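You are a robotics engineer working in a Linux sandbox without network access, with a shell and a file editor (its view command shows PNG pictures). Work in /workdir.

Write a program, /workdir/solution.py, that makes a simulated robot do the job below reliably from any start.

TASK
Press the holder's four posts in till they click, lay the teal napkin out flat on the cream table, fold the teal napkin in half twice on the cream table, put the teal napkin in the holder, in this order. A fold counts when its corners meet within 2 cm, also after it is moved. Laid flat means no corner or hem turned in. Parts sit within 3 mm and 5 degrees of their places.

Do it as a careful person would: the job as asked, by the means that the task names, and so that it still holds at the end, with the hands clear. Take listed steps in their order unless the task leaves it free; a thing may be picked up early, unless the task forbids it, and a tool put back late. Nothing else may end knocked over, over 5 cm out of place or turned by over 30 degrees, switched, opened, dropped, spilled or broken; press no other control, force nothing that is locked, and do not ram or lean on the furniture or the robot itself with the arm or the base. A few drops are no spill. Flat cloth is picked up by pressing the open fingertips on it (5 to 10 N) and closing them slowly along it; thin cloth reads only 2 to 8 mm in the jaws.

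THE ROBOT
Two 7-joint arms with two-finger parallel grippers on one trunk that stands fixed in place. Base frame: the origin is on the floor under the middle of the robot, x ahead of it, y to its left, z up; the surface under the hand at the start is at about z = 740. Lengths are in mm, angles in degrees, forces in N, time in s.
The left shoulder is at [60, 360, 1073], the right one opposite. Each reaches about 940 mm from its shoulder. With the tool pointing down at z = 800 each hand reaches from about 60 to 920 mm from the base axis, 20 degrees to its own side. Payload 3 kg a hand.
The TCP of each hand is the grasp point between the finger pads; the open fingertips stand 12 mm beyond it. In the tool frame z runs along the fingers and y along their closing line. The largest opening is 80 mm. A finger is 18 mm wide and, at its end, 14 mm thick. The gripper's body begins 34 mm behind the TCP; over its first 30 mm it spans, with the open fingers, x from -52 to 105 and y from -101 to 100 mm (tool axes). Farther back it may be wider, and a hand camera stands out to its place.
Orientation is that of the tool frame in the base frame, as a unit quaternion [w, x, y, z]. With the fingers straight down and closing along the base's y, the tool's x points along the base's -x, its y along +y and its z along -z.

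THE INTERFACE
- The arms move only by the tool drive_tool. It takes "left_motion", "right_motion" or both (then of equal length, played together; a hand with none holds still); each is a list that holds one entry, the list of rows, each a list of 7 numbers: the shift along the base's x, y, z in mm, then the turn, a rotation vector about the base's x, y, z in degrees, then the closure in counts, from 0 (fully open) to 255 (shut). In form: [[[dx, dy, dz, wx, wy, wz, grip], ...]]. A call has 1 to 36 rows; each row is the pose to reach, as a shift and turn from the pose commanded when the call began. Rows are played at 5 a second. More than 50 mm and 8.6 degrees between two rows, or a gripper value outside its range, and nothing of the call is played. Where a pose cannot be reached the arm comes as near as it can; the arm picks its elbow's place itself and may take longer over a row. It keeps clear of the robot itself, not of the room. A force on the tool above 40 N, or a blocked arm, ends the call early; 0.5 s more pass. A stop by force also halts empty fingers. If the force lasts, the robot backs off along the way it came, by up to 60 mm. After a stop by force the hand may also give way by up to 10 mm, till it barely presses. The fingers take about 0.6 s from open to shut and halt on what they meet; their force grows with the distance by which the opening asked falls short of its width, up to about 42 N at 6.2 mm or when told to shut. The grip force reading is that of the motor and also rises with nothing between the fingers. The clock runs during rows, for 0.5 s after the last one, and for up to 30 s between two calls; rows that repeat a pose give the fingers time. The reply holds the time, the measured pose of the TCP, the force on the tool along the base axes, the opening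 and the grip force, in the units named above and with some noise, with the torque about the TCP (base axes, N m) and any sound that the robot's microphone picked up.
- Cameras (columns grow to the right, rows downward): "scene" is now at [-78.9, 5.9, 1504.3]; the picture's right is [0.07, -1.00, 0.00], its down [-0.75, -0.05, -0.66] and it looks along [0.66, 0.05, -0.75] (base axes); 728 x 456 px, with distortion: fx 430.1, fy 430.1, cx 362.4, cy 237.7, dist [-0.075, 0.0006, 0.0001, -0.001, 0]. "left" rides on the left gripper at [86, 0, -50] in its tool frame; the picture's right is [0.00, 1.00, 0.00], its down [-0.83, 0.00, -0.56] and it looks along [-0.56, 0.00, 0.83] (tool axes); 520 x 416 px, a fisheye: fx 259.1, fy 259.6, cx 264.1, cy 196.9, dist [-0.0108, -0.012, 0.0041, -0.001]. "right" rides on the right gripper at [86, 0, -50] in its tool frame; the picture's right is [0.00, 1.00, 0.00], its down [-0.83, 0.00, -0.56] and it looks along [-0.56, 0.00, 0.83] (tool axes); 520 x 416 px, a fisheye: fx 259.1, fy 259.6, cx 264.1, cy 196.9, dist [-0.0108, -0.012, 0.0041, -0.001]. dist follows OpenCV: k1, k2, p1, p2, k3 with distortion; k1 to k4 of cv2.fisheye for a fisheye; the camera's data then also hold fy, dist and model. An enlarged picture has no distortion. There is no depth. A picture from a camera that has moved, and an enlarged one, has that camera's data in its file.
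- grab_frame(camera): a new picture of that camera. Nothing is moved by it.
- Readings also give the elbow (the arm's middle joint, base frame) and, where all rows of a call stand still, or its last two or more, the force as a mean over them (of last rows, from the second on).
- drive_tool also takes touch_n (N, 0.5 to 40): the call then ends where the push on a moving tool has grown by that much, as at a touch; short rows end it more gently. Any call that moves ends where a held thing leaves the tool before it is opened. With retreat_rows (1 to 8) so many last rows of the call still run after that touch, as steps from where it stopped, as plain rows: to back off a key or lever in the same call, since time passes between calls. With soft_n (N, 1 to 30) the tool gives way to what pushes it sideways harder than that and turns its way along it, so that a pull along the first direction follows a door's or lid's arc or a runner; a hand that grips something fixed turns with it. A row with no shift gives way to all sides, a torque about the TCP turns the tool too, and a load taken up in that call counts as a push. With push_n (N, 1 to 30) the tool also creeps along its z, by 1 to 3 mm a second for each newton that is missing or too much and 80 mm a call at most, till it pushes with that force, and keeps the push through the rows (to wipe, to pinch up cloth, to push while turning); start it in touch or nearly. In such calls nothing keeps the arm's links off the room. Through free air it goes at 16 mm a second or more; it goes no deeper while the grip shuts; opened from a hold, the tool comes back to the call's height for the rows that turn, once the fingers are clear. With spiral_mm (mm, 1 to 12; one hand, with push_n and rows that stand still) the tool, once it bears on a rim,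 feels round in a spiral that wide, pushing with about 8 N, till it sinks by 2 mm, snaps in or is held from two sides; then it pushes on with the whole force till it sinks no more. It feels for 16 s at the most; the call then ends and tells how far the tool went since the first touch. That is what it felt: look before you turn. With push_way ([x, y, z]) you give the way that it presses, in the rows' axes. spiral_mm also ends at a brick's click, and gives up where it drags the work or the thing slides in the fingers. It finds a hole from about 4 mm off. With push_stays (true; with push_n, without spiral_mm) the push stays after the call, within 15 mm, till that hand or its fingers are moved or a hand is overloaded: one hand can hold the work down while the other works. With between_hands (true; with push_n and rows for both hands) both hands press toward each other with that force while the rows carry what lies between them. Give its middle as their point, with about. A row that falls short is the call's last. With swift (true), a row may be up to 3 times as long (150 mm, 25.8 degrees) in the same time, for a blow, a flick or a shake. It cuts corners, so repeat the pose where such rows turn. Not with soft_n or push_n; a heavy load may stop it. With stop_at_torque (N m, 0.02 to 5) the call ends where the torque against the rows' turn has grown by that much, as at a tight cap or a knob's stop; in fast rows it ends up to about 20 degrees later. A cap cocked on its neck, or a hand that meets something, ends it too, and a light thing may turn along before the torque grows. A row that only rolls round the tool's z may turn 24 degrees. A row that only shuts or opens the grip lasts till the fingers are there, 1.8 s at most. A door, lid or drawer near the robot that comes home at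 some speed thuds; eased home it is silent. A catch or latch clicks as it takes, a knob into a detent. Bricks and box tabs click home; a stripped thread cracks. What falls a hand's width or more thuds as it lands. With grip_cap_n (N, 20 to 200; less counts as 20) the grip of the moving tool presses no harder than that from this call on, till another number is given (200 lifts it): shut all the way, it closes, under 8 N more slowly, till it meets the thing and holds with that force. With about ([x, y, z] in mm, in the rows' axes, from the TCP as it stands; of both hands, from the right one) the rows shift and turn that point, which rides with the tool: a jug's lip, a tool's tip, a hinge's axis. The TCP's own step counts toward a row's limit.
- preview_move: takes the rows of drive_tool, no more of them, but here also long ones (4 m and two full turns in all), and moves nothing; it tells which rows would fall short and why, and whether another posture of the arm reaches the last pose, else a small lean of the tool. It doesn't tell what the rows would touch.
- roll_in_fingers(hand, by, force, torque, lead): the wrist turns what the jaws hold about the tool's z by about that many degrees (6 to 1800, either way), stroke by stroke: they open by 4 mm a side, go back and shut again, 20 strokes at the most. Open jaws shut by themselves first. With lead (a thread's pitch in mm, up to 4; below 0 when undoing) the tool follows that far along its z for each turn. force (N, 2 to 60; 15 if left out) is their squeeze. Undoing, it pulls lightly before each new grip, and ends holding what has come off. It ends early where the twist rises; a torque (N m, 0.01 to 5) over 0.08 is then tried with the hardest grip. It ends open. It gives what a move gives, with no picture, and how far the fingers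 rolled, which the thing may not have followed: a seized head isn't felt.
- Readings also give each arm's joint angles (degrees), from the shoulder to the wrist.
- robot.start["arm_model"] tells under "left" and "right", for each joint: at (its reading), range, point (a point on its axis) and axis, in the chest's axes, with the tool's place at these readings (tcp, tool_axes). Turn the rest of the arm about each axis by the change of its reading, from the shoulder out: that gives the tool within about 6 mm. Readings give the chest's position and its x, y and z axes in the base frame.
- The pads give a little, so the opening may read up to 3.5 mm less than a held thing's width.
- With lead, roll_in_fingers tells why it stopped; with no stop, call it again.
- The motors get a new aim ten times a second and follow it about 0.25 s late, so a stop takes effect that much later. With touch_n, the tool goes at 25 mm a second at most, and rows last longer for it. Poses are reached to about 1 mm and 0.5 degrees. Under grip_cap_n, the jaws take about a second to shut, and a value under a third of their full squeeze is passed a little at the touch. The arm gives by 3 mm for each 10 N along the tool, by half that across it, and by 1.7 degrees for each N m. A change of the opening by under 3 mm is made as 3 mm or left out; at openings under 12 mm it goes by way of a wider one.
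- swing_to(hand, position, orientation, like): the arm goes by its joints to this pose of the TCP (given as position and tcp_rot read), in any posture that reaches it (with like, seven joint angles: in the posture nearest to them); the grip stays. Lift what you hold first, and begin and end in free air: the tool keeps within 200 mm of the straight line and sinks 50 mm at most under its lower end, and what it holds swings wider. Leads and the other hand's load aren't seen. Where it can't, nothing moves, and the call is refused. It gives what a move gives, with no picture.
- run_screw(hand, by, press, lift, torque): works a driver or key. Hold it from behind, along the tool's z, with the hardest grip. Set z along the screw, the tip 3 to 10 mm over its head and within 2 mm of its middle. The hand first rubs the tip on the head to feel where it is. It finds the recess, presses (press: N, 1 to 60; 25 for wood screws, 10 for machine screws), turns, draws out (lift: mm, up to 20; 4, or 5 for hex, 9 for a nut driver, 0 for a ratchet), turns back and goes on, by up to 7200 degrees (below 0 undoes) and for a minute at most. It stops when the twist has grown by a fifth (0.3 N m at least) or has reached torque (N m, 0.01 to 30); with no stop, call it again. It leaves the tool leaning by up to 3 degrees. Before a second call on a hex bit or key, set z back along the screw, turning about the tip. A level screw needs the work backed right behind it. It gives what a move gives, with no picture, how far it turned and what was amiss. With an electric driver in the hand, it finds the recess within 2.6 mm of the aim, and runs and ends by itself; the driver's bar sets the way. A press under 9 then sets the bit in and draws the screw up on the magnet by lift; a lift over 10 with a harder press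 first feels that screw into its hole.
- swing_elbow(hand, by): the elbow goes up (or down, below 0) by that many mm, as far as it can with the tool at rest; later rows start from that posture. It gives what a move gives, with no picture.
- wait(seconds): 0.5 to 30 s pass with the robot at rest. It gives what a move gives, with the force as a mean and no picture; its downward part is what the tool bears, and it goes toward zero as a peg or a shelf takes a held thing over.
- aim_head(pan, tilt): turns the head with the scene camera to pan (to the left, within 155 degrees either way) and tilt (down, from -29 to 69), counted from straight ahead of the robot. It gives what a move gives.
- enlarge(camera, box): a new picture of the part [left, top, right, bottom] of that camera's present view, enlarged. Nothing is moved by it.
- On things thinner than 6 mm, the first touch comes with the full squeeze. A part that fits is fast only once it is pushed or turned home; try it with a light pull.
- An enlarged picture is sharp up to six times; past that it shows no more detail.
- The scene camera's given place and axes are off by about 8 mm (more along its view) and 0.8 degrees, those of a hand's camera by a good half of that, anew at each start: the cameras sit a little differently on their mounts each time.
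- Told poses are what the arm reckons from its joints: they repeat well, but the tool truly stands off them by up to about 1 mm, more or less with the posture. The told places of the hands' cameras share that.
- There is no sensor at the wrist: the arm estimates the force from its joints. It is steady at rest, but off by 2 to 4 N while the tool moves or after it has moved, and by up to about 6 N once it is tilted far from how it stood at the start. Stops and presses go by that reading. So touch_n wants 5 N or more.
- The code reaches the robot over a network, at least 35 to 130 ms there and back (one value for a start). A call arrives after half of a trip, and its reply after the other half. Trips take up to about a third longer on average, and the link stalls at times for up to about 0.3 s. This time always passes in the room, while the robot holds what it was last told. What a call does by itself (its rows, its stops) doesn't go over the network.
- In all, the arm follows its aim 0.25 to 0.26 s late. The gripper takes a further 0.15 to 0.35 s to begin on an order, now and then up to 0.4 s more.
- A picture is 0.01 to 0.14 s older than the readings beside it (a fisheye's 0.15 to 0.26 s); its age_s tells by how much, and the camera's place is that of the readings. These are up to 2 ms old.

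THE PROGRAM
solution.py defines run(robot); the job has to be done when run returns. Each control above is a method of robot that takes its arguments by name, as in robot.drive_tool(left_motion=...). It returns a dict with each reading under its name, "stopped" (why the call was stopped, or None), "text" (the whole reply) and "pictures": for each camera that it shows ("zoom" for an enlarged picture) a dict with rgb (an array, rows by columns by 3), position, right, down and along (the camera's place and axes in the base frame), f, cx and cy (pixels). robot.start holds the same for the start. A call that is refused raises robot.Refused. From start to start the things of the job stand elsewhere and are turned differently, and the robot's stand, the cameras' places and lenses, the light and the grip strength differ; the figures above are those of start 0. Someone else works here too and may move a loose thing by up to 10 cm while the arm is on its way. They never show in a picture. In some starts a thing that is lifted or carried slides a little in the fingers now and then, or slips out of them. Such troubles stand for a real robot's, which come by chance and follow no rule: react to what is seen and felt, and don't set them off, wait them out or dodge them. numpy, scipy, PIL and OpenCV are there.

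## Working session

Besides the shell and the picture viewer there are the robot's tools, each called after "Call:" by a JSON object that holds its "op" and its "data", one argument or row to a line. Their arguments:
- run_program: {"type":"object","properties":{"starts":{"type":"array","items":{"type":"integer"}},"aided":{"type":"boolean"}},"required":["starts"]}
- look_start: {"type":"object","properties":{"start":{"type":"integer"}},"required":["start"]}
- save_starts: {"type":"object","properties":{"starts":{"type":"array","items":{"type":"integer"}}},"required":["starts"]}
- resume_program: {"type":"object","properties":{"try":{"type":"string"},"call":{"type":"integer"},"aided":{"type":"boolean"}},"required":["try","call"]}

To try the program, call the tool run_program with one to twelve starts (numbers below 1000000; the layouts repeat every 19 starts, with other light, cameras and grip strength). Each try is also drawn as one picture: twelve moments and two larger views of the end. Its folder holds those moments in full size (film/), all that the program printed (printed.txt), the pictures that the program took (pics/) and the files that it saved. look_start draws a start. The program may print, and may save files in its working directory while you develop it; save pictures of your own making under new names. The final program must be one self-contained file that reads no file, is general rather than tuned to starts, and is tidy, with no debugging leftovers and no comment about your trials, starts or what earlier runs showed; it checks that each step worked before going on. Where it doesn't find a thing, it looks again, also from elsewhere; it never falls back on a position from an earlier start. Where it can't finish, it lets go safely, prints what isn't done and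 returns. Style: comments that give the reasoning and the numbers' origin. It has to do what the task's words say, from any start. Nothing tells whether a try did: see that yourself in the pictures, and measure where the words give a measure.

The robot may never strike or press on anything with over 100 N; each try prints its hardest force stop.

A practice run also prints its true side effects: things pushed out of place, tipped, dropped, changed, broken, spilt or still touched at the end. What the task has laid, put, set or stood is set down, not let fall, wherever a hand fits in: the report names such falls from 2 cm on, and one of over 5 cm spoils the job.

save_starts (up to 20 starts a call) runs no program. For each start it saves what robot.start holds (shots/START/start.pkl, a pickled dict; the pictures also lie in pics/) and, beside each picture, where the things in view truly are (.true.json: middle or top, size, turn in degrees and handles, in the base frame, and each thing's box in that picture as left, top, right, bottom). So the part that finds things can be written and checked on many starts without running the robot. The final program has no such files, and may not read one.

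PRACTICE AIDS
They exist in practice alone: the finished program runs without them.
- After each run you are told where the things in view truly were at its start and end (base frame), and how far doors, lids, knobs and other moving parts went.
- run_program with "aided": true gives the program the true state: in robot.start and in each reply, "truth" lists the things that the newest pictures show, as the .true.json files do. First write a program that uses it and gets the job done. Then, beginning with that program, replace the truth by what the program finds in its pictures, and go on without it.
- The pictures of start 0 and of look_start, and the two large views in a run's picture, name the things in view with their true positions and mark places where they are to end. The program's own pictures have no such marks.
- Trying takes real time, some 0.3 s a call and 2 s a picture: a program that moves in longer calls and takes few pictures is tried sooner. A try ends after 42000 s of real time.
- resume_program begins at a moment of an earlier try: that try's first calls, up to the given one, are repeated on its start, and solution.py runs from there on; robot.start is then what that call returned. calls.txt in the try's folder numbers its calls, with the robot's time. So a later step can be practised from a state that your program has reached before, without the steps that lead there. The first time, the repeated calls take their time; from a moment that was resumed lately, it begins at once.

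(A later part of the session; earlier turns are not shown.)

```bash
cd /workdir && python3 - <<'E'
t=open('/workdir/src/z35.py').read()
t=t.replace("    if not H.pinch(poses): H.let_go(); return None\n    H.carry(route(Hold(H.poses()))[:5],180)","    if not pinch(H,poses,shallow): H.let_go(); return None\n    kp(n,'held'); H.carry(route(Hold(H.poses()))[:5],180)")
t=t.replace("rim=2.,shear=6.,turn=0.9","rim=3.,shear=3.,turn=0.4,shallow=9.")
t=t.replace("hold.poses(mid,TOUCH_Z+8,an)],50)","hold.poses(mid,TOUCH_Z+8+shallow,an)],50)")
i=t.index("def end_pinches")
t=t[:i]+'''def pinch(H,poses,shallow=0.,lean=np.zeros(2)):
    push=max(p.push for p in H.pinches.values()); poses={h:Pose(p.p,p.yaw,p.lean+lean) for h,p in poses.items()}
    H.descend({h:p.moved(10*UP) for h,p in poses.items()}); t0=[np.array(H.rig.now[h+'_ft_torque']) for h in poses]; H.press(push,poses)
    off=[H.rig.pose(h).p-poses[h].p for h in poses]; f=[H.rig.force(h)[2] for h in poses]; tq=[(np.array(H.rig.now[h+'_ft_torque'])-t).round(2).tolist() for h,t in zip(poses,t0)]
    H.work_jaws(0.,{h:H.pinches[h].sweep for h in poses},8,push_n=push,push_way=STRAIGHT_DOWN); w=[H.rig.width(h) for h in poses]
    if shallow:
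        H.rig.set_jaws(list(poses),13.); H.shift((shallow+2)*UP,poses,speed=40,rest=1); log('  up',[H.rig.pose(h).p[2]-TOUCH_Z for h in poses]); H.rig.set_jaws(list(poses),0.,rows=2)
    H.shift(15*UP,poses,speed=60)
    log('  pinch',*poses.values(),'off',*off,'F',np.array(f),'tq',tq,'w',w,[H.rig.width(h) for h in poses],'t',H.rig.now['time_s'])
    return all(map(H.holds,poses))
def end_pinches(o,tip,u,ui,clear,push=9):
    v=left_of(u)*np.sign((o.middle-tip)@left_of(u)); oh='right' if left_of(u)@v>0 else 'left'; jaws=ui+clear
    W=np.max((o.points[np.abs((o.points-tip)@u-35)<15]-tip)@v); log(' W',W)
    return oh,{h:Pinch(tip+(15 if h==oh else W-10)*v+(jaws/2-clear)*u,angle_of(v),jaws,jaws/2*u,push=push,tilts=(10,0)) for h in HANDS}
def outward(P,H,route):
    return H.plan(P,lambda hold:all(hold.splays[h]*SIDE[h]<=0 for h in HANDS) and route(hold))
def release(n,out,jaws,iron=4,roll=3.):
    H=n.hands
    if iron: H.rig.go({h:Pose(p.p,p.yaw,p.lean+roll*out) for h,p in H.poses().items()}); H.press(iron,HANDS); spread4('press',kp(n,'press'),0)
    H.work_jaws(jaws,dict.fromkeys(HANDS,jaws/2*out),8,**(dict(push_n=iron,push_way=STRAIGHT_DOWN) if iron else {})); spread4('open',kp(n,'open'),0); H.shift(40*UP,speed=60); H.shift(60*UP)
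def fold2(n,hem,angle=0.,way=1,ui=44.,roll=2.):
    H,rig=n.hands,n.rig; o=n.see('s1'); C=tc(n,'scene'); k=int(np.argmin(C[:,0])); s=np.argsort(np.linalg.norm(C-C[k],axis=1)).tolist(); held,free=s[:2],s[2:]
    u=unit((C[free].mean(0)-C[held].mean(0))[:2]); tip=C[held][:,:2].mean(0)
    oh,P=end_pinches(o,tip,u,ui,6.); foot=ui-4; L=374-foot
    route=lambda hold:s_way(hold,hem,angle,way,L,foot)
    poses=outward(P,H,route); log('FOLD2 held',held,poses,'t',rig.now['time_s'])
    if poses is None or not H.hover(P,poses): log('no plan',H.poses(HANDS),{h:H.stances(h,p) for h,p in P.items()}); return None
    kp(n,'fhover'); log(' before',rel(n,C,oh,angle_of(u))); ok=pinch(H,poses,0,roll*u); C=kp(n,'held'); log(' held',rel(n,C,oh,angle_of(u)))
    if not ok or C[held][:,2].min()<748: H.let_go(); return None
    hold=Hold(H.poses()); path=route(hold); H.carry(path[:5],150,rest=4); log(' hang',round(hold.gap),[rig.width(h) for h in HANDS],rel(n,kp(n,'hang'),oh,angle))
    H.carry(path[5:-3],140); a=heading(angle); side=-SIDE[oh]*left_of(a)
    for tag,degs in (('arc',[140,152,164]),('over',None)):
        C=kp(n,tag); new=C[free][:,:2].mean(0)+(hold.gap/2+15)*side; log(' ',tag,'corr',(new-hem).round(),rel(n,C,oh,angle)); hem=new
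        if degs: H.carry(arc(hold,hem,angle,way,L,foot,degs),120)
    mid=hem+way*foot*a
    H.carry([hold.poses(mid+way*2*a,TOUCH_Z+32,angle),hold.poses(mid,TOUCH_Z+14,angle)],50)
    spread4('down',kp(n,'down'),angle); release(n,-way*a,ui+10); spread4('after',kp(n,'after'),angle)
    return n.see('fold')
def load(n,o,end,angle=0.,ui=60.,roll=3.):
    H,rig=n.hands,n.rig; C=tc(n,'scene'); tip=C[:,:2].mean(0); u=o.side(0)[0]; tip=tip+((C[:,:2]-tip)@u).min()*u
    oh,P=end_pinches(o,tip,u,ui,6.,10)
    route=lambda hold:sum(n.lay_way(hold,end,angle,187-ui,183-ui,-1),[])
    poses=outward(P,H,route); log('LOAD',poses,'t',rig.now['time_s'])
    if poses is None or not H.hover(P,poses): log('no plan',H.poses(HANDS),{h:H.stances(h,p) for h,p in P.items()}); return None
    kp(n,'fhover'); log(' before',rel(n,C,oh,angle_of(u))); ok=pinch(H,poses,0,roll*u); C=kp(n,'held'); log(' held',rel(n,C,oh,angle_of(u)))
    if not ok or C[:,2].min()<748: H.let_go(); return None
    path=route(Hold(H.poses())); H.carry(path[:5],150,rest=4); log(' hang',[rig.width(h) for h in HANDS],rel(n,kp(n,'hang'),oh,angle))
    H.carry(path[5:-2]+[{h:p.moved(6*UP) for h,p in s.items()} for s in path[-2:]],110); spread4('down',kp(n,'down'),angle); release(n,-heading(angle),ui+10,0); spread4('after',kp(n,'after'),angle)
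    return n.see('fold')
def run(robot):
    room=Room(robot); restore(room); room.in_block=[1,2,3]; n=Napkin(room); rig=room.rig; n.see('s0')
    ok=fold1(n,np.array([600.,155.]),-60.)
    o=ok and fold2(n,np.array([500.,100.]))
    if o: load(n,o,np.array([560.,80.]))
'''
open('/workdir/src/z36.py','w').write(t)
E
python3 - <<'E'
exec(open('/tmp/off.py').read())
r=room_for('055_start11'); r.in_block=[1,2,3]; n=m.Napkin(r); H=n.hands
t=open('/workdir/src/z36.py').read(); exec(t[:t.index('def run')],m.__dict__)
u=m.heading(27); tip=np.array([447.,57]); v=-m.left_of(u)
for W in (170,187):
    class o: middle=tip+187*u+90*v; points=np.array([tip+35*u+W*v])
    oh,P=m.end_pinches(o,tip,u,44,6)
    print(m.outward(P,H,lambda hold:m.s_way(hold,np.array([500.,100.]),0,1,334.,40.)))
u=m.heading(0); tip=np.array([470.,170]); v=-m.left_of(u)
class o: middle=tip+187*u+90*v; points=np.array([tip+35*u+180*v])
oh,P=m.end_pinches(o,tip,u,60,6)
print(m.outward(P,H,lambda hold:sum(n.lay_way(hold,np.array([560.,80.]),0,127,123,-1),[])))
E
python3 src/build.py z36.py state=055_start11
```

```text
{'left': <[470.7  52.3 752. ] yaw -63 lean [ 0. -0.]>, 'right': <[536.6 -76.9 753.4] yaw 117 lean [-4.5  8.9]>}
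{'left': <[470.7  52.3 752. ] yaw -63 lean [ 0. -0.]>, 'right': <[544.3 -92.1 753.4] yaw 117 lean [-4.5  8.9]>}
{'left': <[497.  155.  753.4] yaw -90 lean [  0. -10.]>, 'right': <[497.    0.  753.4] yaw 90 lean [ 0. 10.]>}
2417 lines
```

Call:
{"op": "resume_program", "data": {
  "try": "055_start11",
  "call": 211,
  "aided": true
}}

```text
start 11: the program ran to its end; ended at 429 s after 58 calls; force stops 0; side effects: none; picture: runs/076_start11/film.png
truly, at the start (base frame, mm): napkin holder middle [669.0, -214.0, 749.0], turned -94.0 degrees; beech post middle [608.0, 372.0, 778.0], turned -101.0 degrees; beech post middle [657.0, 362.0, 778.0], turned -101.0 degrees; beech post middle [706.0, 352.0, 778.0], turned -101.0 degrees; beech post middle [755.0, 342.0, 778.0], turned -101.0 degrees; teal napkin middle [649.0, 181.0, 763.0], its own corners [[565.0, 176.0, 741.0], [666.0, 65.0, 741.0], [644.0, 150.0, 794.0], [603.0, 307.0, 741.0]], 20% lying open; cream table top [770.0, 20.0, 740.0], turned -90.0 degrees; holder top [669.0, -214.0, 758.0], turned -94.0 degrees; drilled block middle [682.0, 357.0, 749.0], turned -101.0 degrees
truly, at the end (base frame, mm): napkin holder middle [658.0, -333.0, 749.0], turned -92.0 degrees; beech post middle [608.0, 373.0, 778.0], turned -101.0 degrees; beech post middle [657.0, 363.0, 778.0], turned -101.0 degrees; beech post middle [706.0, 354.0, 778.0], turned -99.0 degrees; beech post middle [661.0, -211.0, 779.0], turned -120.0 degrees; teal napkin middle [664.0, 99.0, 743.0], its own corners [[797.0, 233.0, 741.0], [779.0, 213.0, 743.0], [483.0, 108.0, 757.0], [485.0, 108.0, 741.0]], 48% lying open; cream table top [770.0, 20.0, 740.0], turned -90.0 degrees; holder top [658.0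, -333.0, 758.0], turned -92.0 degrees; drilled block middle [682.0, 358.0, 749.0], turned -101.0 degrees
```

```bash
cd /workdir && cat runs/076_start11/log.txt | cut -c1-400; python3 /tmp/seq.py 076_start11 s1,held,hang,arc,over,down,press,open,after,fold 8 0.42
```

```text
SEE s0 [665.  76.   0.] 379 363 fill 0.937 cell 0.74 area 129 C 3 | open 0.97 top 755 hems 369 370 364 352 diag 525 504 z [742 752 741 741] t 350
FOLD1 [1, 2] [0, 3] 3.0 0.4 t 349.5
  up [np.float64(9.799999999999955), np.float64(10.399999999999977)]
  pinch <[479.1 236.  752. ] yaw 0 lean [0. 0.]> <[479.9 -80.  752. ] yaw 180 lean [0. 0.]> off [ 0.1 -0.6  1.8] [0.7 0.3 1.9] F [5.2 8.3] tq [[0.09, -0.08, -0.01], [-0.08, 0.09, 0.05]] w [2.0, 1.8] [1.8, 1.8] t 374.6
  arc corr [ 2. 23.] -67.8 gap 290
  over corr [0. 0.] -67.8 gap 290
ERR down [(1, 0), (2, 3)] [[3, -35, 1], [2, 21, 2]]
ERR after [(1, 0), (2, 3)] [[12, -25, 5], [-1, 24, 1]]
SEE s1 [666.  91.  24.] 370 178 fill 0.936 cell 0.0 area 62 C 3 | open 0.5 top 766 hems 28 320 24 366 diag 343 343 z [741 746 742 741] t 407
 W 178.59146689208887
FOLD2 held [3, 2] {'left': <[490.   96.1 752. ] yaw -70 lean [ 0. -0.]>, 'right': <[543.8 -47.8 753.4] yaw 110 lean [-3.5  9.4]>} t 407.1
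 before [[335, 22, -149], [312, 6, -144], [-6, 16, -148], [-30, 11, -149]]
  pinch <[490.   96.1 752. ] yaw -70 lean [1.9 0.7]> <[543.8 -47.8 753.4] yaw 110 lean [-1.6 10.1]> off [ 0.5 -0.7  2.3] [0.2 0.5 2. ] F [11.3  8. ] tq [[0.06, 0.28, -0.23], [-0.14, 0.27, -0.01]] w [6.8, 7.5] [2.8, 7.5] t 423.5
 held [[310, 20, -23], [286, 8, -22], [0, 15, 3], [-11, 3, -23]]
```

View /workdir/v/a.png

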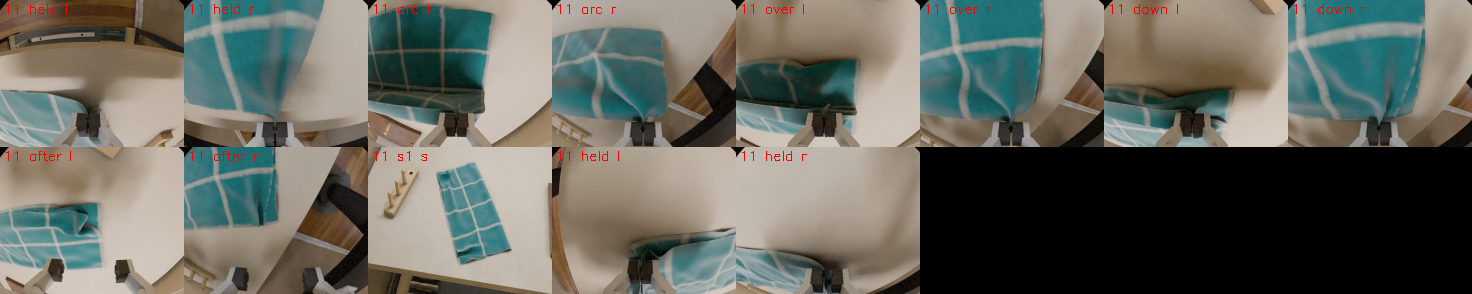

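```bash
cd /workdir && cat src/zcom.py > src/z37.py && cat >> src/z37.py <<'E'
def trial(n,jaws,depth,push,iron):
    H,rig=n.hands,n.rig; n.room.park(); C=tc(n,'scene'); l,r=strip_pairs(C[:,:2]); u=unit((C[l].mean(0)-C[r].mean(0))[:2]); v=-left_of(u)
    G={'left':(l,unit(v-u)),'right':(r,unit(v+u))}
    P={h:Pinch(C[k][:,:2].mean(0)+depth*d,angle_of(d),jaws,push=push,tilts=(0,)) for h,(k,d) in G.items()}
    poses=H.plan(P,lambda hold:[hold.poses(hold.middle,TOUCH_Z+40,hold.angle)])
    if poses is None or not H.hover(P,poses): log('no plan',poses); return
    def show(tag,C): log(' ',tag,{h:rel(n,C[k],h,angle_of(d)) for h,(k,d) in G.items()})
    log('TRIAL',jaws,depth,push,iron); show('before',C); H.pinch(poses); H.shift(15*UP,speed=60); show('held',kp(n,'held'))
    H.rig.go({h:p.at_height(TOUCH_Z+10) for h,p in H.poses().items()},speed=50); H.press(iron,HANDS)
    H.work_jaws(jaws,dict.fromkeys(HANDS,np.zeros(2)),8,push_n=iron,push_way=STRAIGHT_DOWN); H.shift(40*UP,speed=60); H.shift(60*UP); show('after',kp(n,'after'))
def run(robot):
    room=Room(robot); restore(room); room.in_block=[]; n=Napkin(room); rig=room.rig; n.see('s0')
    for a in ((46.,34.,26,15),(60.,42.,26,15),(78.,52.,26,15),(46.,34.,16,6)): trial(n,*a)
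    n.see('s1')
E
python3 src/build.py z37.py state=055_start11
```

```text
2334 lines
```

Call:
{"op": "resume_program", "data": {
  "try": "060_start11",
  "call": 247,
  "aided": true
}}

```text
start 11: the program ran to its end; ended at 543 s after 90 calls; force stops 0; side effects: none; picture: runs/077_start11/film.png
truly, at the start (base frame, mm): napkin holder middle [669.0, -214.0, 749.0], turned -94.0 degrees; beech post middle [608.0, 372.0, 778.0], turned -101.0 degrees; beech post middle [657.0, 362.0, 778.0], turned -101.0 degrees; beech post middle [706.0, 352.0, 778.0], turned -101.0 degrees; beech post middle [755.0, 342.0, 778.0], turned -101.0 degrees; teal napkin middle [649.0, 181.0, 763.0], its own corners [[565.0, 176.0, 741.0], [666.0, 65.0, 741.0], [644.0, 150.0, 794.0], [603.0, 307.0, 741.0]], 20% lying open; cream table top [770.0, 20.0, 740.0], turned -90.0 degrees; holder top [669.0, -214.0, 758.0], turned -94.0 degrees; drilled block middle [682.0, 357.0, 749.0], turned -101.0 degrees
truly, at the end (base frame, mm): napkin holder middle [658.0, -333.0, 749.0], turned -92.0 degrees; beech post middle [608.0, 373.0, 778.0], turned -101.0 degrees; beech post middle [657.0, 363.0, 778.0], turned -101.0 degrees; beech post middle [706.0, 354.0, 778.0], turned -99.0 degrees; beech post middle [661.0, -211.0, 779.0], turned -120.0 degrees; teal napkin middle [567.0, 109.0, 743.0], its own corners [[467.0, 276.0, 741.0], [485.0, 269.0, 759.0], [482.0, -51.0, 758.0], [479.0, -67.0, 741.0]], 48% lying open; cream table top [770.0, 20.0, 740.0], turned -90.0 degrees; holder top [658.0, -333.0, 758.0], turned -92.0 degrees
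```

```bash
cd /workdir && cat runs/077_start11/log.txt | sed 's/<[^>]*>//g' | cut -c1-300; python3 /tmp/seq.py 077_start11 s0,s1,held,after 6 0.55
```

```text
SEE s0 [584. 100.  87.] 367 181 fill 0.938 cell 0.0 area 62 C 2 | open 0.5 top 760 hems 13 372 7 376 diag 375 374 z [741 752 744 741] t 396
TRIAL 46.0 34.0 26 15
  before {'left': [[-30, 2, -137], [-37, -1, -148]], 'right': [[-36, 1, -149], [-31, -2, -146]]}
      stop: stopped in row 5 (left hand): the held thing left the tool; the commanded pose is now the measured one {'left': , 'right': }
  pinch   off [ 0.9 -0.7  1.8] [1.4 0.7 2.2] F [25.  27.5] w [0.0, 2.0] t 410.9
  held {'left': [[-32, -6, -30], [-40, -7, -42]], 'right': [[-36, 2, -42], [-26, 0, 0]]}
  after {'left': [[-28, -14, -93], [-37, -17, -105]], 'right': [[-34, 1, -105], [-29, 11, -100]]}
TRIAL 60.0 42.0 26 15
  before {'left': [[-37, 1, -137], [-46, -1, -149]], 'right': [[-44, -5, -148], [-40, 5, -143]]}
  pinch   off [ 1.1 -0.8  2. ] [1.4 0.5 2.5] F [24.1 26.2] w [2.8, 2.2] t 446.1
  held {'left': [[-17, 11, 14], [-43, -8, 3]], 'right': [[-46, 0, -30], [-28, 14, 2]]}
  after {'left': [[-29, 0, -86], [-49, -11, -105]], 'right': [[-41, -3, -105], [-36, 12, -105]]}
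TRIAL 78.0 52.0 26 15
  before {'left': [[-42, 5, -129], [-61, -5, -148]], 'right': [[-54, -8, -149], [-49, 7, -149]]}
  pinch   off [ 0.8 -0.8  2. ] [1.8 1.2 2.2] F [21.5 25.5] w [3.2, 2.8] t 485.1
  held {'left': [[-35, 23, 1], [-58, -22, -4]], 'right': [[-60, 3, -30], [-31, 27, -2]]}
  after {'left': [[-47, -3, -89], [-62, -10, -104]], 'right': [[-55, 1, -105], [-49, 10, -105]]}
TRIAL 46.0 34.0 16 6
  before {'left': [[-25, 3, -133], [-41, -3, -148]], 'right': [[-36, -4, -148], [-31, 4, -148]]}
  pinch   off [0.5 0.3 2. ] [1.4 1.3 2.2] F [21.7 15.1] w [1.8, 2.0] t 521.6
  held {'left': [[-11, -9, 0], [-41, -4, 0]], 'right': [[-39, 0, -34], [-8, 0, 11]]}
  after {'left': [[-28, -1, -92], [-46, -9, -110]], 'right': [[-38, -8, -110], [-25, 0, -93]]}
SEE s1 [577. 105. -89.] 362 186 fill 0.902 cell 0.0 area 61 C 4 | open 0.48 top 759 hems 26 320 24 343 diag 328 337 z [741 759 758 741] t 543
```

View /workdir/v/a.png

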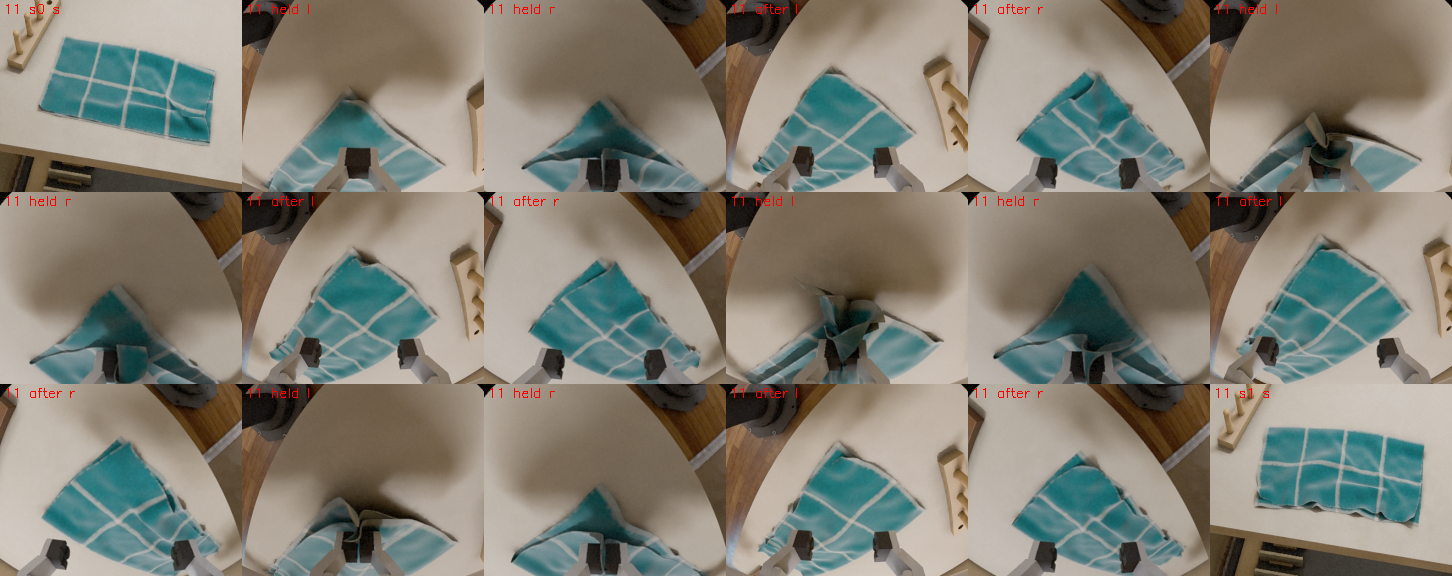

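```bash
cd /workdir && cat src/zcom.py > src/z38.py && cat >> src/z38.py <<'E'
def lever(H,h,t0,u):
    t=np.array(H.rig.now[h+'_ft_torque'])-t0[h]; return round(float(-1000*t[:2]@left_of(u)/max(H.rig.force(h)[2],1)))
def rake(H,poses,U,step,jaws,push):
    rig=H.rig; roll=lambda s:math.degrees(step/(s+14))
    lean=lambda h,p,r:Pose(p.p,p.yaw,poses[h].lean+r*U[h])
    H.descend({h:lean(h,p.moved(10*UP),roll(jaws)) for h,p in poses.items()}); t0={h:np.array(rig.now[h+'_ft_torque']) for h in poses}; H.press(push,poses)
    log('  press',[(rig.pose(h).p-poses[h].p) for h in poses],[rig.force(h)[2] for h in poses],'lever',[lever(H,h,t0,U[h]) for h in poses])
    ts=np.r_[np.linspace(0,1,11)[1:],1,1]
    rig.play({h:[(lean(h,p.moved(at(t*jaws/2*U[h],0)),roll(max((1-t)*jaws,12))),(1-t)*jaws) for t in ts] for h,p in H.poses().items()},push_n=push,push_way=STRAIGHT_DOWN)
    w=[rig.width(h) for h in poses]; log('  shut',w,[rig.force(h) for h in poses],'lever',[lever(H,h,t0,U[h]) for h in poses])
    rig.go({h:lean(h,p.moved(30*UP),0) for h,p in H.poses().items()},speed=60); log('  up',[rig.width(h) for h in poses])
def trial(n,ui,step,push,iron,back):
    H,rig=n.hands,n.rig; n.room.park(); C=tc(n,'scene'); l,r=strip_pairs(C[:,:2]); u=unit((C[l].mean(0)-C[r].mean(0))[:2]); v=-left_of(u)
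    G={'left':(l,-u),'right':(r,u)}; U={h:d for h,(k,d) in G.items()}; jaws=ui+6
    P={h:Pinch(np.min(C[k][:,:2]@d)*d+(np.max(C[k][:,:2]@v)+10)*v+(jaws/2-6)*d,angle_of(v),jaws,push=push,tilts=(0,)) for h,(k,d) in G.items()}
    poses=H.plan(P,lambda hold:[hold.poses(hold.middle,TOUCH_Z+40,hold.angle)])
    if poses is None or not H.hover(P,poses): log('no plan',poses); return
    def show(tag,C): log(' ',tag,{h:[[round(float((c[:2]-poses[h].p[:2])@d-jaws/2)),round(float((c[:2]-poses[h].p[:2])@v)),round(float(c[2]-741))] for c in C[k]] for h,(k,d) in G.items()})
    log('TRIAL',ui,step,push,iron,back); show('before',C); rake(H,poses,U,step,jaws,push); show('held',kp(n,'held'))
    rig.go({h:Pose(at(p.p,TOUCH_Z+10),p.yaw,-back*U[h]) for h,p in H.poses().items()},speed=50)
    if iron: H.press(iron,HANDS)
    H.work_jaws(jaws+4,{h:-(jaws+4)/2*U[h] for h in HANDS},8,**(dict(push_n=iron,push_way=STRAIGHT_DOWN) if iron else {})); H.shift(40*UP,speed=60); H.shift(60*UP); show('after',kp(n,'after'))
def run(robot):
    room=Room(robot); restore(room); room.in_block=[]; n=Napkin(room); rig=room.rig; n.see('s0')
    for a in ((60.,1.4,18,6,2.),(44.,1.4,18,6,2.),(60.,2.2,18,6,0.),(32.,1.4,18,0,0.)): trial(n,*a)
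    n.see('s1')
E
python3 src/build.py z38.py state=055_start11
```

```text
2346 lines
```

Call:
{"op": "resume_program", "data": {
  "try": "060_start11",
  "call": 247,
  "aided": true
}}

```text
start 11: the program ran to its end; ended at 511 s after 87 calls; force stops 2, the hardest at 60 N; side effects: none; picture: runs/078_start11/film.png
truly, at the start (base frame, mm): napkin holder middle [669.0, -214.0, 749.0], turned -94.0 degrees; beech post middle [608.0, 372.0, 778.0], turned -101.0 degrees; beech post middle [657.0, 362.0, 778.0], turned -101.0 degrees; beech post middle [706.0, 352.0, 778.0], turned -101.0 degrees; beech post middle [755.0, 342.0, 778.0], turned -101.0 degrees; teal napkin middle [649.0, 181.0, 763.0], its own corners [[565.0, 176.0, 741.0], [666.0, 65.0, 741.0], [644.0, 150.0, 794.0], [603.0, 307.0, 741.0]], 20% lying open; cream table top [770.0, 20.0, 740.0], turned -90.0 degrees; holder top [669.0, -214.0, 758.0], turned -94.0 degrees; drilled block middle [682.0, 357.0, 749.0], turned -101.0 degrees
truly, at the end (base frame, mm): napkin holder middle [658.0, -333.0, 749.0], turned -92.0 degrees; beech post middle [608.0, 373.0, 778.0], turned -101.0 degrees; beech post middle [657.0, 363.0, 778.0], turned -101.0 degrees; beech post middle [706.0, 354.0, 778.0], turned -99.0 degrees; beech post middle [661.0, -211.0, 779.0], turned -120.0 degrees; teal napkin middle [560.0, 105.0, 745.0], its own corners [[473.0, 252.0, 741.0], [472.0, 252.0, 745.0], [474.0, -3.0, 741.0], [488.0, -2.0, 741.0]], 43% lying open; cream table top [770.0, 20.0, 740.0], turned -90.0 degrees; holder top [658.0, -333.0, 758.0], turned -92.0 degrees
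```

```bash
cd /workdir && cat runs/078_start11/log.txt | sed 's/<[^>]*>//g; s/np.float64//g; s/array//g' | cut -c1-300; python3 /tmp/seq.py 078_start11 s0,s1,held,after 6 0.55
```

```text
SEE s0 [585. 101.  87.] 367 181 fill 0.939 cell 0.0 area 62 C 2 | open 0.5 top 760 hems 13 372 7 376 diag 375 374 z [741 752 744 741] t 396
TRIAL 60.0 1.4 18 6 2.0
  before {'left': [[-57, -10, 11], [-60, -17, 0]], 'right': [[-60, -16, 0], [-59, -10, 3]]}
  press [([0.6, 0.3, 1.2]), ([0.7, 0.1, 1.6])] [(16.4), (16.8)] lever [-34, -5]
  shut [6.0, 6.5] [([ 1. ,  1.6, 18.5]), ([-1. , -4.5, 18.3])] lever [-7, 6]
  up [2.5, 3.0]
  held {'left': [[-1, -9, 43], [-1, -13, 32]], 'right': [[-1, -7, 30], [-1, -11, 31]]}
  after {'left': [[-37, -19, 18], [-32, -20, 23]], 'right': [[-38, -16, 0], [-40, -16, 8]]}
TRIAL 44.0 1.4 18 6 2.0
  before {'left': [[-39, -11, 23], [-44, -10, 18]], 'right': [[-44, -10, 8], [-42, -10, 0]]}
  press [([ 1. , -0.2,  1.1]), ([0.2, 0.5, 1.3])] [(18.6), (17.2)] lever [-8, 0]
  shut [3.0, 3.5] [([ 1.9,  0.4, 14.9]), ([-0.8, -2.4, 17.9])] lever [-19, 6]
  up [2.8, 3.0]
  held {'left': [[-1, -15, 40], [-8, -6, 49]], 'right': [[0, -12, 31], [0, -8, 30]]}
  after {'left': [[-37, -20, 1], [-36, -17, 6]], 'right': [[-25, -15, 1], [-24, -16, 1]]}
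TRIAL 60.0 2.2 18 6 0.0
  before {'left': [[-59, -10, 6], [-60, -13, 1]], 'right': [[-60, -10, 1], [-59, -11, 1]]}
      stop: stopped in row 3 (left hand): the force on the tool passed its limit at 40 N (the readings are from after the  {'left': , 'right': }
  press [([-0.9,  0.1,  1.2]), ([1.1, 0.4, 1.4])] [(17.3), (18.5)] lever [-10, -31]
      stop: stopped in row 8 (left hand): the force on the tool passed its limit at 60 N (the readings are from after the  {'left': , 'right': }
  shut [18.2, 20.5] [([-0.8, -0.4,  1.3]), ([-0.5, -0.1,  3.1])] lever [275, 3]
  up [3.2, 4.0]
  held {'left': [[-15, -7, 35], [-15, -11, 33]], 'right': [[-15, -10, 34], [-15, -8, 33]]}
  after {'left': [[-55, -15, 2], [-53, -20, 0]], 'right': [[-35, -6, 0], [-33, -9, 0]]}
TRIAL 32.0 1.4 18 0 0.0
  before {'left': [[-30, -15, 0], [-32, -10, 2]], 'right': [[-32, -10, 0], [-30, -13, 0]]}
  press [([ 0.7, -0.8,  1.4]), ([0.9, 0.5, 3.4])] [(17.6), (16.7)] lever [6, -14]
  shut [3.0, 3.2] [([ 2.2,  4.4, 14.9]), ([ 1.1, -2.9, 16. ])] lever [23, 2]
  up [2.8, 3.0]
  held {'left': [[-1, -16, 25], [-1, -12, 27]], 'right': [[4, -13, 2], [6, 0, 0]]}
  after {'left': [[-21, -18, 0], [-21, -19, 4]], 'right': [[-21, -18, 0], [-20, -4, 0]]}
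SEE s1 [571. 101.  88.] 357 188 fill 0.81 cell 0.0 area 54 C 3 | open 0.43 top 770 hems 4 255 14 254 diag 255 255 z [741 745 741 741] t 510
```

View /workdir/v/a.png

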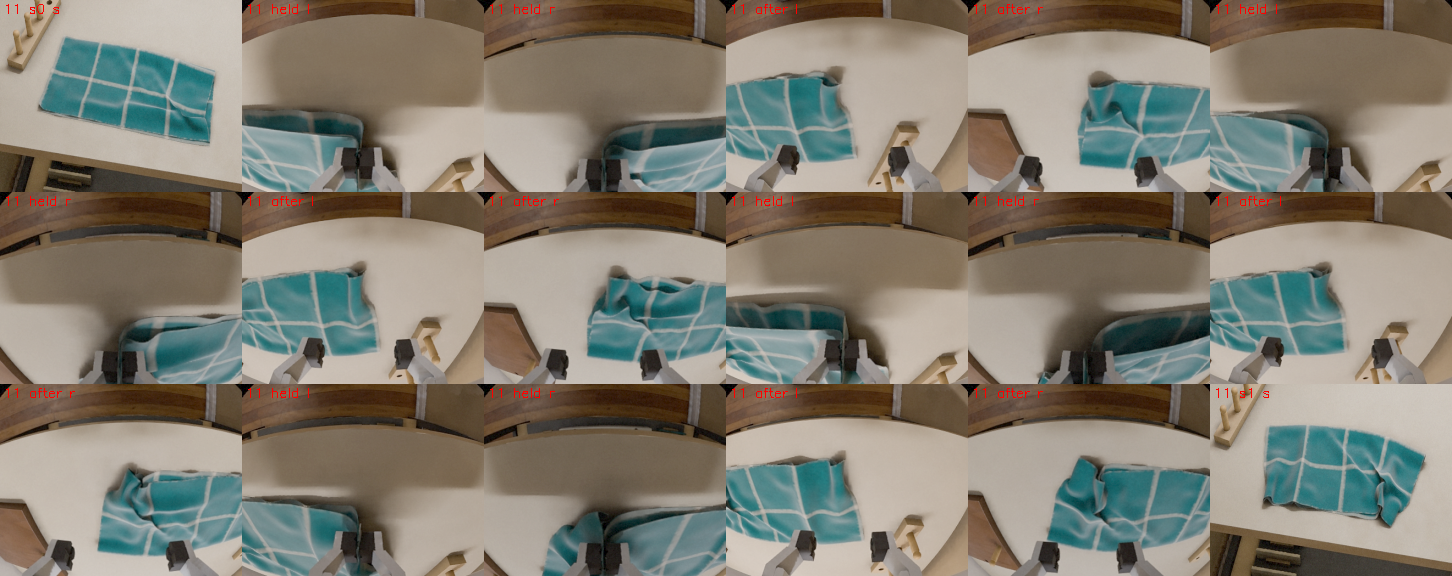

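```bash
cd /workdir && grep -H "SEE fold_first" runs/0[3-5]*/log.txt | sed 's/runs.//; s/.log.txt:SEE fold_first//' | awk '{print}' | sed 's/\[ *[-0-9. ]*\] //; s/cell.*|//' | cut -c1-150 | tail -42
```

```text
052_start0 376 186 fill 0.897  open 0.49 top 765 hems 373 13 376 18 diag 385 364 z [741 745 741 741] t 924
052_start0 368 189 fill 0.912  open 0.5 top 771 hems 377 27 371 40 diag 384 367 z [741 741 741 742] t 1354
052_start0 377 185 fill 0.935  open 0.5 top 759 hems 370 17 376 18 diag 381 366 z [742 747 741 741] t 2131
052_start0 377 184 fill 0.905  open 0.49 top 765 hems 19 372 25 370 diag 389 353 z [741 741 742 750] t 2509
052_start0 377 184 fill 0.902  open 0.49 top 764 hems 14 373 20 370 diag 384 359 z [741 741 741 745] t 2944
052_start10 384 193 fill 0.88  open 0.51 top 762 hems 370 32 361 38 diag 397 333 z [741 755 741 741] t 2431
052_start10 377 189 fill 0.905  open 0.5 top 764 hems 364 20 379 26 diag 381 362 z [749 751 741 741] t 3918
052_start11 383 186 fill 0.926  open 0.51 top 766 hems 25 372 30 374 diag 395 351 z [741 741 744 745] t 1284
052_start11 382 190 fill 0.904  open 0.51 top 756 hems 357 29 362 20 diag 380 338 z [744 741 747 742] t 1823
052_start11 374 189 fill 0.928  open 0.51 top 758 hems 366 22 378 20 diag 388 356 z [748 742 741 741] t 2297
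052_start17 369 202 fill 0.937  open 0.54 top 755 hems 373 32 369 36 diag 378 366 z [741 744 741 741] t 881
052_start17 370 187 fill 0.926  open 0.51 top 767 hems 378 11 368 24 diag 388 358 z [741 741 741 741] t 1666
052_start17 372 183 fill 0.931  open 0.5 top 761 hems 20 372 9 377 diag 386 363 z [741 741 741 741] t 2505
052_start17 375 182 fill 0.919  open 0.5 top 760 hems 17 377 16 372 diag 389 360 z [741 741 741 741] t 3461
052_start17 371 186 fill 0.93  open 0.5 top 758 hems 367 24 374 13 diag 385 356 z [741 741 741 742] t 4532
052_start6 379 188 fill 0.904  open 0.5 top 765 hems 371 12 377 10 diag 383 365 z [742 742 741 741] t 1665
052_start6 376 182 fill 0.921  open 0.51 top 765 hems 375 14 372 27 diag 388 359 z [741 741 741 741] t 2584
052_start6 374 179 fill 0.918  open 0.49 top 762 hems 365 22 375 10 diag 384 356 z [741 741 741 742] t 3139
052_start6 374 182 fill 0.923  open 0.51 top 753 hems 19 368 13 375 diag 387 357 z [741 743 742 741] t 4416
052_start6 368 187 fill 0.926  open 0.49 top 769 hems 8 374 26 372 diag 367 378 z [741 741 743 741] t 5120
```

```bash
cd /workdir && python3 - <<'E'
t=open('/workdir/src/z36.py').read(); r=open('/workdir/src/z38.py').read()
t=t.replace("rim=3.,shear=3.,turn=0.4,shallow=9.","rim=3.,shear=3.,turn=0.4,shallow=0.").replace("gap+20,4.)","gap+40,3.)")
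t=t.replace("def end_pinches",r[r.index('def lever'):r.index('def trial')]+"def end_pinches")
t=t.replace("ok=pinch(H,poses,0,roll*u);","rake(H,poses,dict.fromkeys(HANDS,u),roll,ui+6,15); ok=all(map(H.holds,HANDS));")
t=t.replace("ui=44.,roll=2.","ui=46.,roll=1.4").replace("ui=60.,roll=3.","ui=60.,roll=2.6").replace("foot=ui-4; L=374-foot","foot=ui-9; L=374-ui").replace("iron=4,roll=3.","iron=5,roll=0.").replace("min()<748","min()<756")
t=t.replace("(15 if h==oh","(13 if h==oh").replace("hold.gap/2+15","hold.gap/2+13")
open('/workdir/src/z39.py','w').write(t)
E
python3 src/build.py z39.py state=055_start11
```

```text
2428 lines
```

Call:
{"op": "resume_program", "data": {
  "try": "055_start11",
  "call": 211,
  "aided": true
}}

```text
start 11: the program ran to its end; ended at 469 s after 96 calls; force stops 1, the hardest at 54 N; side effects: none; picture: runs/079_start11/film.png
truly, at the start (base frame, mm): napkin holder middle [669.0, -214.0, 749.0], turned -94.0 degrees; beech post middle [608.0, 372.0, 778.0], turned -101.0 degrees; beech post middle [657.0, 362.0, 778.0], turned -101.0 degrees; beech post middle [706.0, 352.0, 778.0], turned -101.0 degrees; beech post middle [755.0, 342.0, 778.0], turned -101.0 degrees; teal napkin middle [649.0, 181.0, 763.0], its own corners [[565.0, 176.0, 741.0], [666.0, 65.0, 741.0], [644.0, 150.0, 794.0], [603.0, 307.0, 741.0]], 20% lying open; cream table top [770.0, 20.0, 740.0], turned -90.0 degrees; holder top [669.0, -214.0, 758.0], turned -94.0 degrees; drilled block middle [682.0, 357.0, 749.0], turned -101.0 degrees
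truly, at the end (base frame, mm): napkin holder middle [658.0, -333.0, 749.0], turned -92.0 degrees; beech post middle [608.0, 373.0, 778.0], turned -101.0 degrees; beech post middle [657.0, 363.0, 778.0], turned -101.0 degrees; beech post middle [706.0, 354.0, 778.0], turned -99.0 degrees; teal napkin middle [502.0, 91.0, 744.0], its own corners [[424.0, 168.0, 741.0], [451.0, 203.0, 741.0], [432.0, 198.0, 745.0], [433.0, 176.0, 741.0]], 27% lying open; cream table top [770.0, 20.0, 740.0], turned -90.0 degrees; holder top [658.0, -333.0, 758.0], turned -92.0 degrees; drilled block middle [682.0, 358.0, 749.0], turned -101.0 degrees
```

```bash
cd /workdir && cat runs/079_start11/log.txt | sed 's/<[^>]*>//g; s/np.float64//g; s/array//g' | cut -c1-300; python3 /tmp/seq.py 079_start11 s1,held,hang,arc,over,down,open,after,fold 8 0.42 9..60
```

```text
SEE s0 [665.  76.   0.] 379 363 fill 0.937 cell 0.74 area 129 C 3 | open 0.97 top 755 hems 369 370 364 352 diag 525 504 z [742 752 741 741] t 350
FOLD1 [1, 2] [0, 3] 3.0 0.4 t 349.5
  pinch   off [0.1 0.1 1.5] [0.5 0.3 2.2] F [7.1 6.4] tq [[-0.05, -0.1, 0.07], [-0.12, 0.12, -0.22]] w [2.0, 1.8] [2.0, 1.8] t 369.4
      stop: stopped in row 6 (left hand): the force on the tool changed by as much as was asked; the commanded pose now li {'left': , 'right': }
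  taut 272 288 [-3.5  1.2] [-2.5  1.1]
  arc corr [ 5. 17.] -61.6 gap 287
  over corr [0. 0.] -61.6 gap 287
ERR down [(1, 0), (2, 3)] [[8, -37, 0], [2, 28, 1]]
ERR after [(1, 0), (2, 3)] [[23, -36, 0], [-7, 8, 0]]
SEE s1 [654.  78.  27.] 381 178 fill 0.912 cell 0.0 area 62 C 2 | open 0.49 top 764 hems 43 335 10 377 diag 370 342 z [741 741 741 741] t 399
 W 164.25025380341728
FOLD2 held [3, 2] {'left': , 'right': } t 398.6
 before [[353, 25, -149], [318, 0, -149], [-16, 16, -149], [-23, 9, -149]]
  press [([0.4, 0.1, 1.3]), ([0. , 0.4, 1.4])] [(17.3), (14.2)] lever [-17, -11]
  shut [3.0, 8.8] [([-2.3, -2.6, 15.9]), ([-4.3, -2.7, 15.2])] lever [-12, -5]
  up [3.0, 8.0]
 held [[320, 24, -34], [284, 0, -34], [0, 14, -7], [0, 4, -11]]
 hang 141 [3.0, 3.0] [[-29, 13, -356], [-2, 31, -326], [-3, 14, -6], [-5, 4, -11]]
  arc corr [-70.  -2.] [[-206, -7, -114], [-183, 29, -117], [-1, 15, -7], [0, 5, -12]]
  over corr [0. 0.] [[-63, -5, -49], [-40, 31, -52], [-1, 15, -7], [0, 5, -12]]
ERR down [[-30, -17, -6], [-6, 20, -8], [18, 3, 10], [18, -7, 5]] max 54
ERR press [[-26, -14, -2], [-2, 21, -2], [14, 1, 4], [14, -9, -1]] max 43
ERR open [[-22, -15, -1], [5, 20, -1], [0, 5, 2], [18, -10, -1]] max 44
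ERR after [[-21, -15, -1], [6, 20, -1], [-1, 6, 1], [15, -10, 0]] max 44
SEE fold [529.  98.  89.] 199 186 fill 0.892 cell 0.0 area 33 C 1 | open 0.27 top 768 hems 44 16 23 36 diag 29 31 z [741 741 743 742] t 450
 W 183.29642735727398
LOAD {'left': , 'right': } t 449.6
 before [[-26, -2, -149], [0, 32, -149], [-7, 18, -147], [9, 3, -148]]
  press [([ 0.9, -0.8,  1.5]), ([ 1.2,  0.5, -0.2])] [(15.2), (14.7)] lever [0, 34]
      stop: stopped in row 4 (right hand): the force on the tool passed its limit at 54 N (the readings are from after the {'left': , 'right': }
  shut [37.5, 41.8] [([ 1.8, -0.3,  2.8]), ([-14.6,  -2.1,   5.6])] lever [-55, 108]
  up [2.8, 2.0]
 held [[-30, -1, -39], [-11, 33, -42], [-1, 22, -12], [0, 3, -18]]
```

View /workdir/v/a.png

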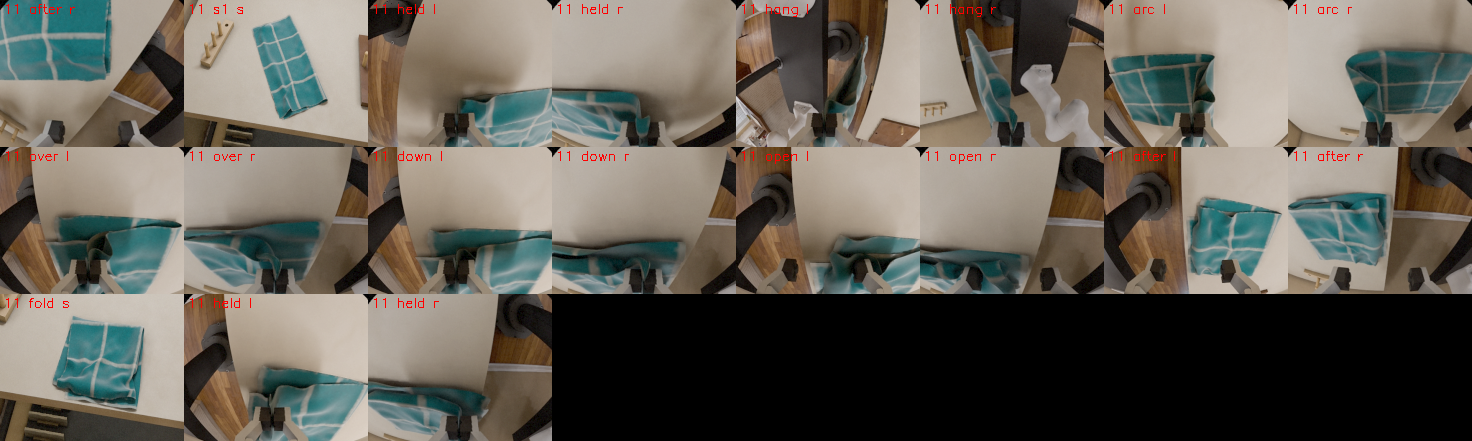

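```bash
cd /workdir && python3 /tmp/crop.py 6 1.25 160,150,360,350 079_start11:held,arc,over,down:l:0 079_start11:after:l:0 079_start11:down:r:0 075_start11:arc,over,down:l:0 075_start11:after:l:0 075_start11:down:r:0 075_start11:after:r:0
```

```text
(no output)
```

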